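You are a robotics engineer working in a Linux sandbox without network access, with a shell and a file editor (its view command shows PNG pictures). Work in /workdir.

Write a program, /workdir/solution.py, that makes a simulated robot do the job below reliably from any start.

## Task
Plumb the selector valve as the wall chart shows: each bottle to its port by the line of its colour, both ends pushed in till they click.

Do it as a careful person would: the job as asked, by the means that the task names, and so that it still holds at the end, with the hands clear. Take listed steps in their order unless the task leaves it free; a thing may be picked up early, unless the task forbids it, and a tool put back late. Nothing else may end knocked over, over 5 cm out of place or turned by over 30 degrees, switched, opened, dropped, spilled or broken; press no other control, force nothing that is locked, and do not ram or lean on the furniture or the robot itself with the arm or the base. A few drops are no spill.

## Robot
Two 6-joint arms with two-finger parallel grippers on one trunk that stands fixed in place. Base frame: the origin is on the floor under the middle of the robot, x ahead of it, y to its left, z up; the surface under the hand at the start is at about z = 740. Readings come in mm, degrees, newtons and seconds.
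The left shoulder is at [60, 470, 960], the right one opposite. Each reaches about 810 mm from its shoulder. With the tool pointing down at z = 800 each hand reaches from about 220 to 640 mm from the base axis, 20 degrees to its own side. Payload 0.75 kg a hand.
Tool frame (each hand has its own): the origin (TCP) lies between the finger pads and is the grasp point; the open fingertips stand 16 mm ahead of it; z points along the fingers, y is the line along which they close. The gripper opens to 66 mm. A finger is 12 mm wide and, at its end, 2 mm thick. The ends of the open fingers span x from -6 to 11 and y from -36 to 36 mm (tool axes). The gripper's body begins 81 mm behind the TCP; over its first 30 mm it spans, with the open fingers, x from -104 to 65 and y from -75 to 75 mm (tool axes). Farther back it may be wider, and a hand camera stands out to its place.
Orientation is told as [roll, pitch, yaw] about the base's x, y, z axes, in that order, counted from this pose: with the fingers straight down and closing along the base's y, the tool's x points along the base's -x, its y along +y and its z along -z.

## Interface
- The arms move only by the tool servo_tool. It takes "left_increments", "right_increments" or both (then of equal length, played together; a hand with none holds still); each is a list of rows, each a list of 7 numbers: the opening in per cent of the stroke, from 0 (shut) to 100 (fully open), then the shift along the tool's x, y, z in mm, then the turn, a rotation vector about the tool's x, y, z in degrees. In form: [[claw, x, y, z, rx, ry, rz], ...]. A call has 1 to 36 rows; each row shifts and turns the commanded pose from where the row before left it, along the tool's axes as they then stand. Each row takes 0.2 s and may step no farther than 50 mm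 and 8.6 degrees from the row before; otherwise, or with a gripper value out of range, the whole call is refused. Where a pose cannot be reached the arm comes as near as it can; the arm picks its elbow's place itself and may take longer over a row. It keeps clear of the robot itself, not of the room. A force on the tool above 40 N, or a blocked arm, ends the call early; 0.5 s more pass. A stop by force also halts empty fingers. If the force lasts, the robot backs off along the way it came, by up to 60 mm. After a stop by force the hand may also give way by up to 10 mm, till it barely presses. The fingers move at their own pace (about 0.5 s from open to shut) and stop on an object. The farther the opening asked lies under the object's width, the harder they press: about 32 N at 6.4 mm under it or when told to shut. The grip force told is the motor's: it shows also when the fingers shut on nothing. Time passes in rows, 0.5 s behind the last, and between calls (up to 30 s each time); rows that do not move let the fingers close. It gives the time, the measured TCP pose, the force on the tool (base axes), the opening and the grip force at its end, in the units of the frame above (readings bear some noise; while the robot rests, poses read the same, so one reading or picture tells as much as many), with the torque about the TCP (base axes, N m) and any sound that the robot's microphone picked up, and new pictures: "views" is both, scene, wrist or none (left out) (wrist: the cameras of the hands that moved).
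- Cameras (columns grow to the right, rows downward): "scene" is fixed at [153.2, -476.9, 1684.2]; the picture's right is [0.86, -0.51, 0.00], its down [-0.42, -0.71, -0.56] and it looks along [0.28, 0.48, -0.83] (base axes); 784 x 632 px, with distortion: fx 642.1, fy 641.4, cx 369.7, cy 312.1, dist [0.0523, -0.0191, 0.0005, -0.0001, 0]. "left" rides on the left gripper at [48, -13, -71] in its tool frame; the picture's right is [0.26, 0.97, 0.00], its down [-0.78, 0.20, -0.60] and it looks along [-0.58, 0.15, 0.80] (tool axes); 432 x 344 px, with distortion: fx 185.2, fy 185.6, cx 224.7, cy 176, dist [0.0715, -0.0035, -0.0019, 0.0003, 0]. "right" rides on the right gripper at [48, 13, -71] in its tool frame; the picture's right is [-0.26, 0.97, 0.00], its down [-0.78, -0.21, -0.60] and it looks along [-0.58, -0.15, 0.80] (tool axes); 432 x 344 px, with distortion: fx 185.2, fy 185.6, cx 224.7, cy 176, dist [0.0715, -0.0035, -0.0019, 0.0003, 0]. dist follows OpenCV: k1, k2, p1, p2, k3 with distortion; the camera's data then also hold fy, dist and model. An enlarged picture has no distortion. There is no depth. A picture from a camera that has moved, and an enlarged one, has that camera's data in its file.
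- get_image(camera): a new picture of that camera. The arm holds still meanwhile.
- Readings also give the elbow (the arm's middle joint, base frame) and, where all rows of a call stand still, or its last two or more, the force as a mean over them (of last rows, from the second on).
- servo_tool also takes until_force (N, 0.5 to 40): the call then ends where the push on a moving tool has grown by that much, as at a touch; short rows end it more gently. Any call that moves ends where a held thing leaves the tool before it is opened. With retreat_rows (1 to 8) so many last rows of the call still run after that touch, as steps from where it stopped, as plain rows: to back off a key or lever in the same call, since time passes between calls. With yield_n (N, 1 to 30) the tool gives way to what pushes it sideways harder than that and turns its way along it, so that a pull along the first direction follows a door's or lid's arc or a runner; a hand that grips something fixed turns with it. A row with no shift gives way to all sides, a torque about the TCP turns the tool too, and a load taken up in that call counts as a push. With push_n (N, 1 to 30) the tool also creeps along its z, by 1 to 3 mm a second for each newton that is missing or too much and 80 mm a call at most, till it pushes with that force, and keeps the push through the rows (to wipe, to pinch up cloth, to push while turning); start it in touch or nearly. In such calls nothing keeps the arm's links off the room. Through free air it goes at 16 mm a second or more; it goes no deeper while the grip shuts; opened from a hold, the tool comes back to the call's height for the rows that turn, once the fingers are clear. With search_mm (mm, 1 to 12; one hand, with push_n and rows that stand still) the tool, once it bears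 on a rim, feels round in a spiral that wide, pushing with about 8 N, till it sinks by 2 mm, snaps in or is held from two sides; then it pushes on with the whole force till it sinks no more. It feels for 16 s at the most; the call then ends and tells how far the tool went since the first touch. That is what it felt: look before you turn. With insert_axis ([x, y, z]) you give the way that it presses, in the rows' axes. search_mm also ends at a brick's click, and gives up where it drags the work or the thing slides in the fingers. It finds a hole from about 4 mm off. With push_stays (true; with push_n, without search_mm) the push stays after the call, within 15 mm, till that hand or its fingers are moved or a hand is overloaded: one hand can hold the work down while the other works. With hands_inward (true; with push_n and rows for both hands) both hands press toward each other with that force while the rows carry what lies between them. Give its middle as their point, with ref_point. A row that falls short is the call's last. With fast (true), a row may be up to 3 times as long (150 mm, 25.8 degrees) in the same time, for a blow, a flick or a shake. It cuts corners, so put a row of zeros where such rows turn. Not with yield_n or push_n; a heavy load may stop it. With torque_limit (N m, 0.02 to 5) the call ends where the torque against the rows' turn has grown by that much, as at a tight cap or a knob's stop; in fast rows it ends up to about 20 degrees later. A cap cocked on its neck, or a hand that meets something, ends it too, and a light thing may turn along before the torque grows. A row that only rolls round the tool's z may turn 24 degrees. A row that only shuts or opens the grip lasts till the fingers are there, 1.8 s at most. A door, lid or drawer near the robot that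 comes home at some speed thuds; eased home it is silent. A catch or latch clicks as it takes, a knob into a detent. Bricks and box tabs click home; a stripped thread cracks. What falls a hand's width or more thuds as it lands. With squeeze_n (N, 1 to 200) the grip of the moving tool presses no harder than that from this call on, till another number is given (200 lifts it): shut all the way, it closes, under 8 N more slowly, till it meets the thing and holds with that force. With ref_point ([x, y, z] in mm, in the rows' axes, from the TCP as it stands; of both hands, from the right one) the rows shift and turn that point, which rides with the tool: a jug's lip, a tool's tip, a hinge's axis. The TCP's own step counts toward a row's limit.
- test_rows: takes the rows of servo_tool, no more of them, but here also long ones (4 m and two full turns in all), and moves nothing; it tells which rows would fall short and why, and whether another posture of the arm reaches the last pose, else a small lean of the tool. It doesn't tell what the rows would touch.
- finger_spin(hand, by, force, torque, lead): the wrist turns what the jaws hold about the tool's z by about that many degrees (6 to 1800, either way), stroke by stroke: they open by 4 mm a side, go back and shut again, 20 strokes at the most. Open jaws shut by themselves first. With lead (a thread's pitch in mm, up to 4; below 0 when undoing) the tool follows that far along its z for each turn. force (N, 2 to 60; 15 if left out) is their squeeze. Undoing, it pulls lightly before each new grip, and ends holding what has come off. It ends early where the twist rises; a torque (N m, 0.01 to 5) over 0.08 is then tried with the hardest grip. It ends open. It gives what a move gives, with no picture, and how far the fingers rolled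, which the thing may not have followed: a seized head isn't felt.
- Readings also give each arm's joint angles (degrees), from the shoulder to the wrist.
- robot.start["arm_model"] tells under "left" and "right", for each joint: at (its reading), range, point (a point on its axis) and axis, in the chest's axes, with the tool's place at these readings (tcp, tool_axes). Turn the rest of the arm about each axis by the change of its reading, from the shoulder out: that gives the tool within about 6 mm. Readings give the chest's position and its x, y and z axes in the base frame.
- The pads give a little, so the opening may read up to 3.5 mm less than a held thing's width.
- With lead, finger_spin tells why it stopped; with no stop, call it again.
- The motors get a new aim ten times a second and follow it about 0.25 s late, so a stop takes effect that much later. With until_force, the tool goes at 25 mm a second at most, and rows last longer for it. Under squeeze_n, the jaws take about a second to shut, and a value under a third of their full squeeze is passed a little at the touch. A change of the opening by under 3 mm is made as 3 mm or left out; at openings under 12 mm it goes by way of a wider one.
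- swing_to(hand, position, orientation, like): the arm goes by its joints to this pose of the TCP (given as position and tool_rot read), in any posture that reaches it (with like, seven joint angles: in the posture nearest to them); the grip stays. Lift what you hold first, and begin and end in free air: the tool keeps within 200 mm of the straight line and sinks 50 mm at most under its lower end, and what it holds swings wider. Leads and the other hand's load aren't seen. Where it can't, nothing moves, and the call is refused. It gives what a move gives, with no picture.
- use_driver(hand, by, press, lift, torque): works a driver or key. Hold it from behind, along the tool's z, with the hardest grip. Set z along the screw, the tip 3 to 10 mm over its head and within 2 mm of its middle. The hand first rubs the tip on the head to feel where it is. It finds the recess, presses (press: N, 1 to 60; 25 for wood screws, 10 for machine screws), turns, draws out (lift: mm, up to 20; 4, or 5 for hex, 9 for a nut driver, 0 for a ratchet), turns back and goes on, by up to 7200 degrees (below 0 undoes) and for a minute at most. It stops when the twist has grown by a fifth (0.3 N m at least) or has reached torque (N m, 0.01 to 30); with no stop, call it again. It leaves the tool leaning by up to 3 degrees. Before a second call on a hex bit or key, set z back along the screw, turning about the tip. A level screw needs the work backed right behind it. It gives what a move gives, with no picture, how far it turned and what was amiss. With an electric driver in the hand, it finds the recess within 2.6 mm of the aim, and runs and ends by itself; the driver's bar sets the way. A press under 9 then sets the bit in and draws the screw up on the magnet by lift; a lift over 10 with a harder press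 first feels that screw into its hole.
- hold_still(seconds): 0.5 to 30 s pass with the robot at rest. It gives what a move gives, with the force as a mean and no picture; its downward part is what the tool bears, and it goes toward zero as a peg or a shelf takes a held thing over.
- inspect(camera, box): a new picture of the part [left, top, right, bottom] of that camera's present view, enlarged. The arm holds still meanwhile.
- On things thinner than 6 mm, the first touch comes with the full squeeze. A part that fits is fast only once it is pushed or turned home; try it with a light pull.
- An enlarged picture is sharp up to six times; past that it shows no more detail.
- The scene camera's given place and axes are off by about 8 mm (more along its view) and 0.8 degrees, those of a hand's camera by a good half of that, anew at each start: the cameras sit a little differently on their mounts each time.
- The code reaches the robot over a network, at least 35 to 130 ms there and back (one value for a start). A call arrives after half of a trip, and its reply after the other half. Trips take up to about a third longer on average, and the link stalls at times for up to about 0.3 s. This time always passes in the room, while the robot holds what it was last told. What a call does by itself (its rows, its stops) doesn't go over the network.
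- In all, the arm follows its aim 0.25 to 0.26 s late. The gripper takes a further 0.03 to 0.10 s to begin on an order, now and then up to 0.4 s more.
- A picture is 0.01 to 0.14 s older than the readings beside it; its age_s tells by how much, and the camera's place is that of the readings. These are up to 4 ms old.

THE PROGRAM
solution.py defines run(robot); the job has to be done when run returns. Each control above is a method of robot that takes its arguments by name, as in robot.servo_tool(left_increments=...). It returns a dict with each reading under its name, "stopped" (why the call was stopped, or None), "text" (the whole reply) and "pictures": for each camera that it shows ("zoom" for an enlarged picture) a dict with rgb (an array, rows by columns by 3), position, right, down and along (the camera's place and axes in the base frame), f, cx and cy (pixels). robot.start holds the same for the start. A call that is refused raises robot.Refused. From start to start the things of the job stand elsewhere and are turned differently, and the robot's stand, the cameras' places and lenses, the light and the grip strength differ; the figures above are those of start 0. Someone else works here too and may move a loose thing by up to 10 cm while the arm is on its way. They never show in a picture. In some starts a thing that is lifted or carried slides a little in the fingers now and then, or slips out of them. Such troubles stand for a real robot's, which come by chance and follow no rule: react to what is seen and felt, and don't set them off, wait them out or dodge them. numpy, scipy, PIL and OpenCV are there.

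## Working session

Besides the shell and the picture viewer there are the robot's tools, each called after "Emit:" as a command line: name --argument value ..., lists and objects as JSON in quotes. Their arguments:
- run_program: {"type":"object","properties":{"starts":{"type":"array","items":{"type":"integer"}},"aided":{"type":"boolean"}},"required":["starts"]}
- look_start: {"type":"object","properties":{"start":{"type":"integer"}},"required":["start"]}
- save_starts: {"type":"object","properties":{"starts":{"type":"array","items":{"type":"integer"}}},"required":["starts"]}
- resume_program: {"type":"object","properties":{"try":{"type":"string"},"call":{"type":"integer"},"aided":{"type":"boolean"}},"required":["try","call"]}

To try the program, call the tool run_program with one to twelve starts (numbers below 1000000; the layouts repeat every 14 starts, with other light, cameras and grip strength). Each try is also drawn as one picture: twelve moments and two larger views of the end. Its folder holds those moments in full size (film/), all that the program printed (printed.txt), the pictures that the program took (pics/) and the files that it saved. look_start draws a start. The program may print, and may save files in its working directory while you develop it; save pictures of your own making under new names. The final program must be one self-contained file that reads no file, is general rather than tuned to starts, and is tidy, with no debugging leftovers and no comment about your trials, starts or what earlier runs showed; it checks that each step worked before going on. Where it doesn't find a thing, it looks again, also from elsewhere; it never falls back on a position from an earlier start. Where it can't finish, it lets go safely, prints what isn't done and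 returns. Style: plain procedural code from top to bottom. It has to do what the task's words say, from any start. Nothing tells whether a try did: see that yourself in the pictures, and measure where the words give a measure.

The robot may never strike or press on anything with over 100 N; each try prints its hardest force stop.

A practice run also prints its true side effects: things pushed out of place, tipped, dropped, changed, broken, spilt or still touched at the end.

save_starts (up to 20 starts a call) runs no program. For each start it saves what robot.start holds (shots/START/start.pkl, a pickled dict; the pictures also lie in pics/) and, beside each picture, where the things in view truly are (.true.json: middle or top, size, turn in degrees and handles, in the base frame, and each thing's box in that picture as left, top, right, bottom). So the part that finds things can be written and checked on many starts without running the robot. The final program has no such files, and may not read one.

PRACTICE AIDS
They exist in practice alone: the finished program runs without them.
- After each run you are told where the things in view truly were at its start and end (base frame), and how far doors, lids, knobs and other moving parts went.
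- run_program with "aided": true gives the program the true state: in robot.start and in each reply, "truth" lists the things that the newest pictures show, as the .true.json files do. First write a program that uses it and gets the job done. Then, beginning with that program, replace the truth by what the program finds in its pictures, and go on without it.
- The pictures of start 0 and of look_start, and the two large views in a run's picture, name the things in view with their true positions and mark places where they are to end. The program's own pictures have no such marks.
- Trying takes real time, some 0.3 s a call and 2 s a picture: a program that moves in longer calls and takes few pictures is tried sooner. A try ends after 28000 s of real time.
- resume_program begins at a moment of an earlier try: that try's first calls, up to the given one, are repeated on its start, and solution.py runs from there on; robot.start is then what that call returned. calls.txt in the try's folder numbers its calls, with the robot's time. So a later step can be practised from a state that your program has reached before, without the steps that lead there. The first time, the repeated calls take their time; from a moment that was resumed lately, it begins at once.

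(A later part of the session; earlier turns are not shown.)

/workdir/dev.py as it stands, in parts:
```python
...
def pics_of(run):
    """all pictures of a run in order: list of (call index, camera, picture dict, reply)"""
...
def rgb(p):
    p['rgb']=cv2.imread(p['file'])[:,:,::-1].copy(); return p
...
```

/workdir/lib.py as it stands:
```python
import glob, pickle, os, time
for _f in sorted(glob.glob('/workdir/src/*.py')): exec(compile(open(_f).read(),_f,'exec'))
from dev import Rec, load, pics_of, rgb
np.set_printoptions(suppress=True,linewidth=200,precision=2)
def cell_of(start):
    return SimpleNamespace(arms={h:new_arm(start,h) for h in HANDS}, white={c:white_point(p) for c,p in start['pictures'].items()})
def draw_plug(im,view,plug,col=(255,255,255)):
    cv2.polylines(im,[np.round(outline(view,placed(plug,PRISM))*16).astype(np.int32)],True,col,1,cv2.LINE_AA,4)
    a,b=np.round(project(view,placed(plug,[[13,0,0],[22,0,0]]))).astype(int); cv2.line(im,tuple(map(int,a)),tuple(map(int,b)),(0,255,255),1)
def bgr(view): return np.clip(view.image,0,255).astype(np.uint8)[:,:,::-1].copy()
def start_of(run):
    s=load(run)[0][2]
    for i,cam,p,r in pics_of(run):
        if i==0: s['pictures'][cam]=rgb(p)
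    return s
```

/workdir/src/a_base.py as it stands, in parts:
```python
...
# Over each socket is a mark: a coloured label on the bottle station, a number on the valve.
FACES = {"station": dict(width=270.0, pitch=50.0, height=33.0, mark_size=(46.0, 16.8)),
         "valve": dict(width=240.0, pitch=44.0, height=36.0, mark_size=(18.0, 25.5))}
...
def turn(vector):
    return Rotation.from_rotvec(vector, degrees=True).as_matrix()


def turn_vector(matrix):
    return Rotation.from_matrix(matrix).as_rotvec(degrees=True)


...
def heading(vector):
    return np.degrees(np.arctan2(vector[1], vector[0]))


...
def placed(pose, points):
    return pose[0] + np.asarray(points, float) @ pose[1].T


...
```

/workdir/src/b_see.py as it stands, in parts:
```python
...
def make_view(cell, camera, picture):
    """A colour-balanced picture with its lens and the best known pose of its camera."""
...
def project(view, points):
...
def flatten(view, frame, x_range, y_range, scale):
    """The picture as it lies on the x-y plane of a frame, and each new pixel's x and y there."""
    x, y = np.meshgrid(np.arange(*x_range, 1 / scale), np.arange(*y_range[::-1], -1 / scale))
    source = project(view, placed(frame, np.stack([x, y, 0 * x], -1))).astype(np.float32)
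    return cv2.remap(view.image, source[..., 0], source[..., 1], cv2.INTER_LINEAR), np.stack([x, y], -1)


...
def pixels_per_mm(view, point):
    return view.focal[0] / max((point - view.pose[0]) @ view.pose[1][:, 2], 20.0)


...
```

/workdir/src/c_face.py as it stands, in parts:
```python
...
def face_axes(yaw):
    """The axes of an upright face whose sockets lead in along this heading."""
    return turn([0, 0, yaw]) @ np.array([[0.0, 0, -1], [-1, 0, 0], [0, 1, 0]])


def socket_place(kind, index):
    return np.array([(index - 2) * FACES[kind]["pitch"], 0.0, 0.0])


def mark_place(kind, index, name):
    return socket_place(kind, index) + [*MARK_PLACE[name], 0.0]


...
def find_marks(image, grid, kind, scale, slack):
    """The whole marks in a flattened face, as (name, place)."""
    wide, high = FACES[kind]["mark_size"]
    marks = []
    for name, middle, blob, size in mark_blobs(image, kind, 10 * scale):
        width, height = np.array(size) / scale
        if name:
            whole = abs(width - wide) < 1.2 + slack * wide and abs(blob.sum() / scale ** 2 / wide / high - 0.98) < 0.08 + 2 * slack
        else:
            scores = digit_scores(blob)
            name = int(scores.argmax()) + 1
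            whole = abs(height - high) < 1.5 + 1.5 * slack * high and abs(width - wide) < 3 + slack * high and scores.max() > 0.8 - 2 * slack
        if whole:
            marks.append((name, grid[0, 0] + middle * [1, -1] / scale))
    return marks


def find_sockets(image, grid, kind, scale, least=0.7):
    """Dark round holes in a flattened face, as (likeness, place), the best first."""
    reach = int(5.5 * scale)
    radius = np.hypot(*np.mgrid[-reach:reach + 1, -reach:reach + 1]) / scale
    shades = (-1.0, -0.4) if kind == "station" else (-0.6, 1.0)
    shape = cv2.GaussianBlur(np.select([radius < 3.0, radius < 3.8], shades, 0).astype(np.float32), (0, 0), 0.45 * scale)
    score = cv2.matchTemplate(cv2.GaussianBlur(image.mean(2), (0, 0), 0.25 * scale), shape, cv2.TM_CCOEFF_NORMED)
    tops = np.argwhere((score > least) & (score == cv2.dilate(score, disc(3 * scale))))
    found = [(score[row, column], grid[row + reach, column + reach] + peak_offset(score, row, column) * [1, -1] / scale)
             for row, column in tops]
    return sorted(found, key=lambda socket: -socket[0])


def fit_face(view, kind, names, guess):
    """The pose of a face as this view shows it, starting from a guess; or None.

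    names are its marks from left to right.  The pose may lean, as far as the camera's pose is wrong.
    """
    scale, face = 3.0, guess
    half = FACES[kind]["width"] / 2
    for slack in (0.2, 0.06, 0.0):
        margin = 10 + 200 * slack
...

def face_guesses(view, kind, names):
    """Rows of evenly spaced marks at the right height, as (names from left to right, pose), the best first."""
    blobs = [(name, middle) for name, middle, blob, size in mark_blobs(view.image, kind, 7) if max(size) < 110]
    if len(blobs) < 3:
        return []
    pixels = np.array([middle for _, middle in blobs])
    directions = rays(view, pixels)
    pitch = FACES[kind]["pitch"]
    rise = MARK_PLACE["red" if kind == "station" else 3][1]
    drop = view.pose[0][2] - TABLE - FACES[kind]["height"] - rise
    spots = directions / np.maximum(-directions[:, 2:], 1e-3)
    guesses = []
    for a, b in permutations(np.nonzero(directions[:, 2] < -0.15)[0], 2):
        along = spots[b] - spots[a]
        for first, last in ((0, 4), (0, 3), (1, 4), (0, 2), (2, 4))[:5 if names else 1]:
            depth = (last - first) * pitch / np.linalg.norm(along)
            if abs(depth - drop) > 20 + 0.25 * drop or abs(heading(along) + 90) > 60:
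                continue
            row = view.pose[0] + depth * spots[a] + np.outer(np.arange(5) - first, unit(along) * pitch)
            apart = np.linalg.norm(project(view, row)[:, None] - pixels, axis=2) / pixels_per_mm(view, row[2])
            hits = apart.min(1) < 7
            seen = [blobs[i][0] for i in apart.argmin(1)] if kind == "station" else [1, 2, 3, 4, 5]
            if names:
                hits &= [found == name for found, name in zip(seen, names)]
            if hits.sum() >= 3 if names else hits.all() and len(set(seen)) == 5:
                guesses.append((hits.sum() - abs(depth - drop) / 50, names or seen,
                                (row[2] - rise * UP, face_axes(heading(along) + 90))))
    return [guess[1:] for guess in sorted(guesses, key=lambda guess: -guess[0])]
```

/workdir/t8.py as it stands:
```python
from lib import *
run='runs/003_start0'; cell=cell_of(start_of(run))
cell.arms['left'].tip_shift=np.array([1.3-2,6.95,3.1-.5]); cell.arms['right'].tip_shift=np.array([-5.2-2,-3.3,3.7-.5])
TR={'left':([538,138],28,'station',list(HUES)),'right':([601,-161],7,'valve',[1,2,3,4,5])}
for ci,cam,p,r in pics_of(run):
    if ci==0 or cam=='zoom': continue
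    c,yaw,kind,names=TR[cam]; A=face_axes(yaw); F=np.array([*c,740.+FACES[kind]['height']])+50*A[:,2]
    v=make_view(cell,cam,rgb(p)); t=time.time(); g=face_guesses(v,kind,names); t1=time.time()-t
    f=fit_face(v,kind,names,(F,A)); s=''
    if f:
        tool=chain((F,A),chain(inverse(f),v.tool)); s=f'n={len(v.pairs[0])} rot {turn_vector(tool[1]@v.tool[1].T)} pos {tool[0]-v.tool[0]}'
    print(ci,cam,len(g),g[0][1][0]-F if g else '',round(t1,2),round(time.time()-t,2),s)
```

```bash
cd /workdir; python3 - <<'EOF'
s=open('src/c_face.py').read()
a=s.index("def fit_face("); b=s.index("def face_guesses")
s=s[:a]+'''def match_face(kind, names, marks, sockets, slack):
    """The largest set of (model place, seen place) that agree on one shift, turn and scale of a flattened face."""
    named = [(complex(*mark_place(kind, names.index(name), name)[:2]), complex(*at)) for name, at in marks if name in names]
    pairs = np.array(named + [(complex(*socket_place(kind, index)[:2]), complex(*at)) for index in range(5) for at in sockets])
    best, most = [], 0
    for (model, seen), (other_model, other_seen) in product(named, pairs):
        if abs(other_model - model) < 20:
            continue
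        factor = (other_seen - seen) / (other_model - model)
        if abs(factor - 1) > 0.05 + slack:
            continue
        off = np.abs(seen + factor * (pairs[:, 0] - model) - pairs[:, 1]) / (1.5 + slack * (10 + 0.1 * np.abs(pairs[:, 0] - model)))
        chosen = {pairs[i, 0]: i for i in np.argsort(-off) if off[i] < 1}
        if len(chosen) - off[list(chosen.values())].mean() > most:
            best, most = pairs[list(chosen.values())], len(chosen) - off[list(chosen.values())].mean()
    return [np.array([[place.real, place.imag, 0.0] for place in pair]) for pair in best]


def fit_face(view, kind, names, guess):
    """The pose of a face as this view shows it, starting from a guess; or None.

    names are its marks from left to right.  The pose may lean, as far as the camera's pose is wrong.
    """
    scale, face = 3.0, guess
    half = FACES[kind]["width"] / 2
    for slack in (0.2, 0.06, 0.0):
        margin = 10 + 200 * slack
        image, grid = flatten(view, face, (-half - margin, half + margin), (-margin, 40 + margin), scale)
        sockets = [at for _, at in find_sockets(image, grid, kind, scale)[:10]]
        pairs = match_face(kind, names, find_marks(image, grid, kind, scale, slack), sockets, slack)
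        if len(pairs) < 4:
            return None
        models, places = np.array(pairs).transpose(1, 0, 2)
        seen = project(view, placed(face, places))
        noise = max(0.15 * pixels_per_mm(view, face[0]), 0.2)
        upright = face_axes(heading(-face[1][:, 2]))

        def residuals(change):
            pose = face[0] + change[:3], turn(change[3:]) @ upright
            return np.r_[(project(view, placed(pose, models)) - seen).ravel() / noise, change[3:5] / 3.0]

        fit = least_squares(residuals, np.r_[0, 0, 0, turn_vector(face[1] @ upright.T)])
        fit = least_squares(residuals, fit.x, loss="soft_l1")
        face = face[0] + fit.x[:3], turn(fit.x[3:]) @ upright
    good = np.abs(fit.fun[:-2]).reshape(-1, 2).max(1) < 3
    view.pairs = models, seen
    on_row = good & (models[:, 1] == 0)
    return face if good.sum() >= 5 and on_row.sum() >= 2 and np.ptp(models[good, 0]) > 80 else None


'''+s[b:]
s=s.replace("def find_sockets(image, grid, kind, scale, least=0.7):","def find_sockets(image, grid, kind, scale):").replace("score > least)","score > (0.8 if kind == \"station\" else 0.6))")
s=s.replace("abs(blob.sum() / scale ** 2 / wide / high - 0.98) < 0.08 + 2 * slack","abs(blob.sum() / scale ** 2 / wide / high - 1) < 0.12 + 2 * slack")
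s=s.replace("abs(width - wide) < 1.2 + slack * wide","abs(width - wide) < 2 + slack * wide")
open('src/c_face.py','w').write(s)
s=open('src/a_base.py').read()
s=s.replace("mark_size=(46.0, 16.8)","mark_size=(47.0, 17.5)")
open('src/a_base.py','w').write(s)
EOF
python3 t8.py | grep -c n=;  python3 t8.py | grep left | cut -c1-130
```

```text
25
1 left 11 [28.97 26.12  9.75] 0.02 0.28 n=6 rot [-3.35 -1.35  2.42] pos [-16.72  -6.02 -20.1 ]
8 left 6 [21.84  0.19 12.07] 0.02 0.3 n=6 rot [-3.14 -1.69  3.39] pos [-12.84  -7.86 -15.9 ]
9 left 2 [16.63  6.48 11.01] 0.02 0.3 
10 left 1 [-3.45 -1.15 13.39] 0.02 0.28 n=5 rot [-3.57 -1.77  3.67] pos [-10.88  -4.51 -14.16]
11 left 1 [39.04 19.31  1.77] 0.02 0.29 n=5 rot [-3.79 -1.52  2.55] pos [-10.07  -4.54 -13.59]
12 left 2 [40.43 17.7   8.29] 0.02 0.22 
13 left 0  0.02 0.29 
14 left 0  0.02 0.28 
15 left 0  0.02 0.31 n=5 rot [-3.93 -0.83  3.65] pos [ -8.87  -3.14 -13.33]
16 left 0  0.02 0.28 
17 left 2 [ 4.5  -3.04 16.92] 0.02 0.29 n=6 rot [-2.86 -1.43  4.26] pos [ -9.35  -6.52 -12.46]
18 left 5 [70.82 53.61  0.19] 0.02 0.31 n=6 rot [-3.83 -0.29  2.58] pos [-12.23  -3.86 -19.04]
19 left 5 [47.35 -4.81 -0.52] 0.02 0.29 n=5 rot [-3.58 -0.71  3.7 ] pos [-12.9   -4.17 -15.16]
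20 left 7 [-2.29 34.43 10.27] 0.02 0.3 n=6 rot [-6.96 -3.75  2.13] pos [ -5.5  -19.18  -0.21]
21 left 5 [33.76 11.52  3.06] 0.02 0.29 n=6 rot [-3.23 -1.28  3.23] pos [-15.6   -6.37 -17.56]
22 left 1 [ 97.55  40.91 -69.48] 0.02 0.27 
24 left 0  0.02 0.15 
26 left 0  0.02 0.14 
28 left 3 [17.16  2.25  7.04] 0.02 0.32 n=6 rot [-2.27 -1.94  4.1 ] pos [-14.4   -8.37 -15.85]
```

Emit:
run_program --starts '[0]' --aided true

```text
start 0: the program crashed; ended at 4 s after 5 calls; force stops 0; side effects: none; picture: runs/005_start0/film.png
truly, at the start (base frame, mm): green line middle [237.0, 9.0, 743.0]; green connector middle [227.0, 250.0, 747.0], turned -2.0 degrees; red line middle [272.0, -30.0, 743.0]; red connector middle [261.0, 210.0, 747.0], turned -10.0 degrees; red connector middle [283.0, -271.0, 747.0], turned -3.0 degrees; purple line middle [327.0, -22.0, 743.0]; purple connector middle [325.0, 219.0, 747.0], turned -7.0 degrees; purple connector middle [328.0, -263.0, 747.0], turned -4.0 degrees; yellow line middle [358.0, -55.0, 743.0]; yellow connector middle [356.0, 186.0, 747.0], turned -7.0 degrees; yellow connector middle [359.0, -295.0, 747.0], turned -6.0 degrees; blue line middle [395.0, -23.0, 743.0]; blue connector middle [392.0, 218.0, 747.0], turned -5.0 degrees; blue connector middle [397.0, -263.0, 747.0], turned -6.0 degrees; bottle station middle [538.0, 138.0, 826.0], turned -62.0 degrees; selector valve middle [601.0, -161.0, 797.0], turned -83.0 degrees
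truly, at the end (base frame, mm): green line middle [237.0, 9.0, 743.0]; green connector middle [227.0, 250.0, 747.0], turned -2.0 degrees; red line middle [272.0, -30.0, 743.0]; red connector middle [261.0, 210.0, 747.0], turned -10.0 degrees; red connector middle [283.0, -271.0, 747.0], turned -3.0 degrees; purple line middle [327.0, -22.0, 743.0]; purple connector middle [325.0, 219.0, 747.0], turned -7.0 degrees; purple connector middle [328.0, -263.0, 747.0], turned -4.0 degrees; yellow line middle [358.0, -55.0, 743.0]; yellow connector middle [356.0, 186.0, 747.0], turned -7.0 degrees; yellow connector middle [359.0, -295.0, 747.0], turned -6.0 degrees; blue line middle [395.0, -23.0, 743.0]; blue connector middle [392.0, 218.0, 747.0], turned -5.0 degrees; blue connector middle [397.0, -263.0, 747.0], turned -6.0 degrees; bottle station middle [538.0, 138.0, 826.0], turned -62.0 degrees; selector valve middle [601.0, -161.0, 797.0], turned -83.0 degrees
Traceback (most recent call last):
  File "solution.py", line 18, in run
    yaw=heading(-f[1][:,2]); A=face_axes(yaw)
                 ^
UnboundLocalError: cannot access local variable 'f' where it is not associated with a value
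```

```bash
cd /workdir; R=$(ls -d runs/* | tail -1); echo $R; sed 's/np.float64//g; s/array//g' $R/out.txt | cut -c1-150
```

```text
runs/005_start0
go left [300. 150. 960.] ((1.5394804318340831), (0.36055500081778613)) 1
[-0.64  7.05  2.42]
go left [340. 150. 950.] ((1.039230484541333), (0.6854180380509022)) 0
0
```

```bash
cd /workdir; sed -i 's/hits = apart.min(1) < 7/hits = apart.min(1) < 13/' src/c_face.py; cat > t9.py <<'EOF'
from lib import *
run='runs/005_start0'; cell=cell_of(start_of(run))
cell.arms['left'].tip_shift=np.array([1.3-2,6.95,3.1-.5])
ci,cam,p,r=pics_of(run)[-1]; v=make_view(cell,cam,rgb(p))
for names,g in face_guesses(v,'station',None):
    f=fit_face(v,'station',names,g); print(names,g[0],heading(-g[1][:,2]),f and (f[0],heading(-f[1][:,2])))
EOF
python3 t9.py
```

```text
['red', 'yellow', 'green', 'blue', 'purple'] [520.42 124.01 780.28] 20.293339593615986 None
```

Emit:
run_program --starts '[0]' --aided true

```text
start 0: the program ran to its end; ended at 116 s after 118 calls; force stops 0; side effects: none; picture: runs/006_start0/film.png
truly, at the start (base frame, mm): green line middle [237.0, 9.0, 743.0]; green connector middle [227.0, 250.0, 747.0], turned -2.0 degrees; red line middle [272.0, -30.0, 743.0]; red connector middle [261.0, 210.0, 747.0], turned -10.0 degrees; red connector middle [283.0, -271.0, 747.0], turned -3.0 degrees; purple line middle [327.0, -22.0, 743.0]; purple connector middle [325.0, 219.0, 747.0], turned -7.0 degrees; purple connector middle [328.0, -263.0, 747.0], turned -4.0 degrees; yellow line middle [358.0, -55.0, 743.0]; yellow connector middle [356.0, 186.0, 747.0], turned -7.0 degrees; yellow connector middle [359.0, -295.0, 747.0], turned -6.0 degrees; blue line middle [395.0, -23.0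, 743.0]; blue connector middle [392.0, 218.0, 747.0], turned -5.0 degrees; blue connector middle [397.0, -263.0, 747.0], turned -6.0 degrees; bottle station middle [538.0, 138.0, 826.0], turned -62.0 degrees; selector valve middle [601.0, -161.0, 797.0], turned -83.0 degrees
truly, at the end (base frame, mm): green line middle [237.0, 9.0, 743.0]; green connector middle [227.0, 250.0, 747.0], turned -2.0 degrees; red line middle [272.0, -30.0, 743.0]; red connector middle [261.0, 210.0, 747.0], turned -10.0 degrees; red connector middle [283.0, -271.0, 747.0], turned -3.0 degrees; purple line middle [327.0, -22.0, 743.0]; purple connector middle [325.0, 219.0, 747.0], turned -7.0 degrees; purple connector middle [328.0, -263.0, 747.0], turned -4.0 degrees; yellow line middle [358.0, -55.0, 743.0]; yellow connector middle [356.0, 186.0, 747.0], turned -7.0 degrees; yellow connector middle [359.0, -295.0, 747.0], turned -6.0 degrees; blue line middle [395.0, -23.0, 743.0]; blue connector middle [392.0, 218.0, 747.0], turned -5.0 degrees; blue connector middle [397.0, -263.0, 747.0], turned -6.0 degrees; bottle station middle [538.0, 138.0, 826.0], turned -62.0 degrees; selector valve middle [601.0, -161.0, 797.0], turned -83.0 degrees
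```

```bash
cd /workdir; R=$(ls -d runs/* | tail -1); echo $R; sed 's/np.float64//g; s/array//g' $R/out.txt | cut -c1-150
```

```text
runs/006_start0
go left [300. 150. 960.] ((0.8246211251235405), (0.24487766449526893)) 1
[-0.64  7.05  2.43]
go left [340. 150. 950.] ((1.3601470508735276), (0.5798374916646248)) 0
1
['red', 'yellow', 'green', 'blue', 'purple'] [520.04 124.14 781.44] (([509.99, 123.28, 787.72]), ([[ 0.43,  0.  , -0.9 ],
       [-0.9 , -0.06, -0.43],
       [-0.06,  1.  , -0.03]]))
go left [428.55  84.97 807.72] ((0.5924960229769016), (0.33852889716851164)) 4
go left [425.37 138.73 807.72] ((0.5651201905533053), (0.33474444835634665)) 1
go left [404.08 183.98 807.72] ((0.6028939079520583), (0.13886846950645326)) 3
go left [467.93  48.24 807.72] ((0.3450123063376677), (0.11157638445125656)) 5
go left [356.16  50.92 807.72] ((0.4998925229066868), (0.2681860081862003)) 2
  face [509.02 109.03 795.52] [ 4.13 -0.43 -0.39] 6
go left [446.65  93.49 847.72] ((0.42110870025060176), (0.2066288969154278)) 6
go left [464.75 102.   877.72] ((0.4712909869707437), (0.3476541144665008)) 3
  face [502.   124.4  783.92] [ 3.65  2.12 -0.4 ] 6
go left [300. 150. 960.] ((2.3895606290697122), (0.4357093860108207)) 1
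go right [ 300. -150.  960.] ((0.2449489742783271), (0.14142134726243152)) 1
[-7.21 -3.35  3.14]
go right [ 340. -150.  950.] ((1.0999999999999917), (0.7026994858036946)) 0
2
[1, 2, 3, 4, 5] [ 588.51 -193.36  769.99] None
[1, 2, 3, 4, 5] [ 558.34 -153.31  788.59] (([ 561.48, -152.16,  785.86]), ([[ 0.18,  0.01, -0.98],
       [-0.98,  0.02, -0.18],
       [ 0.02,  1.  ,  0.01]]))
go right [ 472.92 -168.21  805.86] ((0.5158192351843334), (0.3349468142161348)) 6
  face [ 548.77 -154.73  780.64] [-1.53  0.99  0.72] 6
go right [ 501.52 -213.84  805.86] ((0.9941146749145763), (0.28086318442140873)) 7
go right [ 510.44 -263.04  805.86] ((0.5054059589591585), (0.4686891851040514)) 1
go right [ 483.68 -115.45  805.86] ((0.8048852816483013), (0.25480846520938455)) 7
go right [ 394.2  -182.48  805.86] ((0.493912164570036), (0.17134068248804607)) 3
  face [ 548.08 -148.62  779.91] [-1.38  1.78  2.  ] 7
go right [ 492.6  -164.64  845.86] ((0.8647852519979947), (0.21399780419117642)) 7
  face [ 551.73 -159.8   780.07] [-1.79  0.95 -0.04] 7
go right [ 512.28 -161.08  875.86] ((0.5716025505772312), (0.2908449696549786)) 1
  face [ 554.02 -164.28  779.03] [-2.16  1.07 -0.54] 5
go right [ 300. -150.  960.] ((2.435159132377181), (0.22360677504513013)) 3
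go left [330. 130. 880.] ((1.1489125293076294), (0.22360677504513013)) 1
go right [ 330. -130.  900.] ((1.8761663039293985), (0.14142134726243152)) 1
go right [ 330. -130.  900.] ((2.0880613017821084), (0.28289610215111755)) 1
go right [ 330. -130.  900.] ((0.4358898943540491), (0.3162277298936352)) 1
go left [330. 130. 880.] ((2.547547840571405), (0.2828426406755598)) 0
go right [ 330. -130.  900.] ((1.299999999999985), (0.17320505877302078)) 1
```

```bash
cd /workdir; ls; wc -l src/*.py dev.py lib.py; cat src/a_base.py
```

```text
__pycache__
ba.pkl
dev.py
geo.py
lib.py
mont.py
pics
runs
shots
solution.py
src
start0
t1.py
t2.py
t3.py
t4.py
t5.py
t6.py
t7.py
t8.py
t9.py
view
  161 src/a_base.py
  206 src/b_see.py
  163 src/c_face.py
   95 src/d_move.py
   55 dev.py
   15 lib.py
  695 total
"""Plumb the selector valve as the wall chart shows.

Units are mm, degrees and newtons.  A pose is a pair (position, axes); the axes are the columns of a matrix.
"""
from itertools import permutations, product
from types import SimpleNamespace

import cv2
import numpy as np
from scipy.optimize import least_squares, linear_sum_assignment
from scipy.spatial.transform import Rotation

HANDS = ("left", "right")
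SIDE = {"left": 1.0, "right": -1.0}
UP = np.array([0.0, 0.0, 1.0])
TOOL_DOWN = np.diag([-1.0, 1.0, -1.0])
TABLE = 740.0
STROKE = 66.0
TIP = np.array([9.0, 0.0, 15.5])        # tool frame: midway between the fingertip corners that face the camera
JOINTS = [0, 1, 3, 4, 5, 6]
PLAY_LOW = np.array([-0.2, -1.4, -0.3, -0.2, -0.3, -0.1])      # how far friction lets a joint trail its command
PLAY_HIGH = np.array([0.15, 0.6, 0.55, 0.1, 0.2, 0.3])

HUES = {"red": 0.0, "yellow": 44.0, "green": 133.0, "blue": 222.0, "purple": 270.0}

# A plug's frame lies in the middle of its eight-sided body, with x along the pin.
PLUG_RADIUS = 6.5
PLUG_HALF = 13.0
PIN = 9.0
COLLAR = 11.0
PRISM = np.array([[x, r * np.cos(a), r * np.sin(a)] for x in (-PLUG_HALF, PLUG_HALF)
                  for r in [PLUG_RADIUS / np.cos(np.pi / 8)] for a in np.pi / 8 + np.arange(8) * np.pi / 4])

# A face's frame lies in the middle of its row of sockets: x to the right, y up, z out towards the robot.
# Over each socket is a mark: a coloured label on the bottle station, a number on the valve.
FACES = {"station": dict(width=270.0, pitch=50.0, height=33.0, mark_size=(47.0, 17.5)),
         "valve": dict(width=240.0, pitch=44.0, height=36.0, mark_size=(18.0, 25.5))}
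MARK_PLACE = {**{colour: (0.0, 24.0) for colour in HUES},
              1: (0.0, 27.5), 2: (0.0, 28.2), 3: (0.6, 28.5), 4: (0.8, 28.1), 5: (-0.1, 28.8)}
DIGITS = """
..###... .+####.. ..####.. ....##+. .######.
.####... .######. .######. ...####. .######.
.+.##... .#+..##. .##..##+ ..+####. .##.....
...##... .....##. .....##. ..##+##. .##+#+..
...##... ....##+. ...###+. .##.+##. .######.
...##... ...###.. ...####. +#+.+##. .#+..##+
...##... ..##+... .....##+ ######## .....+#+
...##... .##+.... +##..+#+ ######## +#+..##+
.++####. +######. .######. ....+##. .######.
+######+ .######+ ..####+. .....#+. ..####..
"""
GLYPHS = np.array([[[".+#".index(c) / 2 for c in word] for word in row.split()]
                   for row in DIGITS.strip().splitlines()], np.float32).transpose(1, 0, 2)


class Trouble(Exception):
    """A step did not work."""


# ---------------------------------------------------------------- geometry

def turn(vector):
    return Rotation.from_rotvec(vector, degrees=True).as_matrix()


def turn_vector(matrix):
    return Rotation.from_matrix(matrix).as_rotvec(degrees=True)


def unit(vector):
    return vector / np.linalg.norm(vector)


def heading(vector):
    return np.degrees(np.arctan2(vector[1], vector[0]))


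def swing(start, end):
    """The shortest turn that takes one direction into another."""
    axis = np.cross(unit(start), unit(end))
    return turn(axis / max(np.linalg.norm(axis), 1e-9) * np.degrees(np.arctan2(np.linalg.norm(axis), unit(start) @ unit(end))))


def tool_axes(yaw, tilt, lean=0.0):
    """Fingers tilted forward along a heading, the hand leaning sideways about that heading."""
    return turn([0, 0, yaw]) @ turn([lean, 0, 0]) @ turn([0, -tilt, 0]) @ TOOL_DOWN


def chain(outer, inner):
    return outer[0] + outer[1] @ inner[0], outer[1] @ inner[1]


def inverse(pose):
    return -pose[1].T @ pose[0], pose[1].T


def placed(pose, points):
    return pose[0] + np.asarray(points, float) @ pose[1].T


# ---------------------------------------------------------------- arm model

def forward(arm, angles):
    """The tool's pose at these joint angles, its Jacobian and the joints' places."""
    shift, axes, lines = np.zeros(3), np.eye(3), []
    for point, axis, change in zip(arm.points, arm.axes, angles - arm.rest):
        lines.append((shift + axes @ point, axes @ axis))
        step = cv2.Rodrigues(axis * np.radians(change))[0]
        shift, axes = shift + axes @ (point - step @ point), axes @ step
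    pose = chain((shift, axes), arm.rest_pose)
    points, directions = np.array(lines).transpose(1, 0, 2)
    return pose, np.hstack([np.radians(np.cross(directions, pose[0] - points)), directions]).T, points


def solve(arm, pose, seed):
    """Joint angles near the seed that give the pose, or None."""
    angles = np.array(seed, float)
    for _ in range(40):
        at, jacobian, _ = forward(arm, angles)
        miss = np.r_[pose[0] - at[0], turn_vector(pose[1] @ at[1].T)]
        if np.abs(miss).max() < 0.005:
            return angles
        step = np.linalg.lstsq(jacobian, miss, rcond=1e-6)[0]
        angles += step * min(1.0, 15.0 / max(np.abs(step).max(), 1e-9))
    return None


def new_arm(start, hand):
    model = start["arm_model"][hand]
    chest = np.array(start["chest position"])
    arm = SimpleNamespace(
        hand=hand, points=np.array(model["point"])[JOINTS] + chest,
        axes=np.array([unit(np.array(model["axis"][j])) for j in JOINTS]),
        rest=np.array(model["at"])[JOINTS], limits=np.array(model["range"])[JOINTS],
        rest_pose=(np.array(model["tcp"]) + chest, Rotation.from_matrix(np.array(model["tool_axes"]).T).as_matrix()),
        claw=100.0, skew=np.eye(3), tip_shift=np.zeros(3), held=None)
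    take_reading(arm, start)
    arm.aim = arm.pose
    arm.mount = chain(inverse(arm.pose), camera_pose(start["pictures"][hand]))
    return arm


def take_reading(arm, reply):
    hand = arm.hand
    arm.pose = (np.array(reply[hand + "_position"]),
                Rotation.from_euler("xyz", reply[hand + "_tool_rot"], degrees=True).as_matrix() @ TOOL_DOWN)
    read = np.array(reply[hand + "_joint angles"])[JOINTS]
    finer = solve(arm, arm.pose, read)
    arm.angles = finer if finer is not None and np.abs(finer - read).max() < 1.0 else read
    arm.gap = reply[hand + "_finger_gap"]
    arm.force = np.array(reply[hand + "_contact_force"])


def true_pose(arm):
    """The read pose, corrected by the tilt that the hand's camera has shown."""
    return arm.pose[0], arm.skew @ arm.pose[1]


def as_read(arm, pose):
    return pose[0], arm.skew.T @ pose[1]
```

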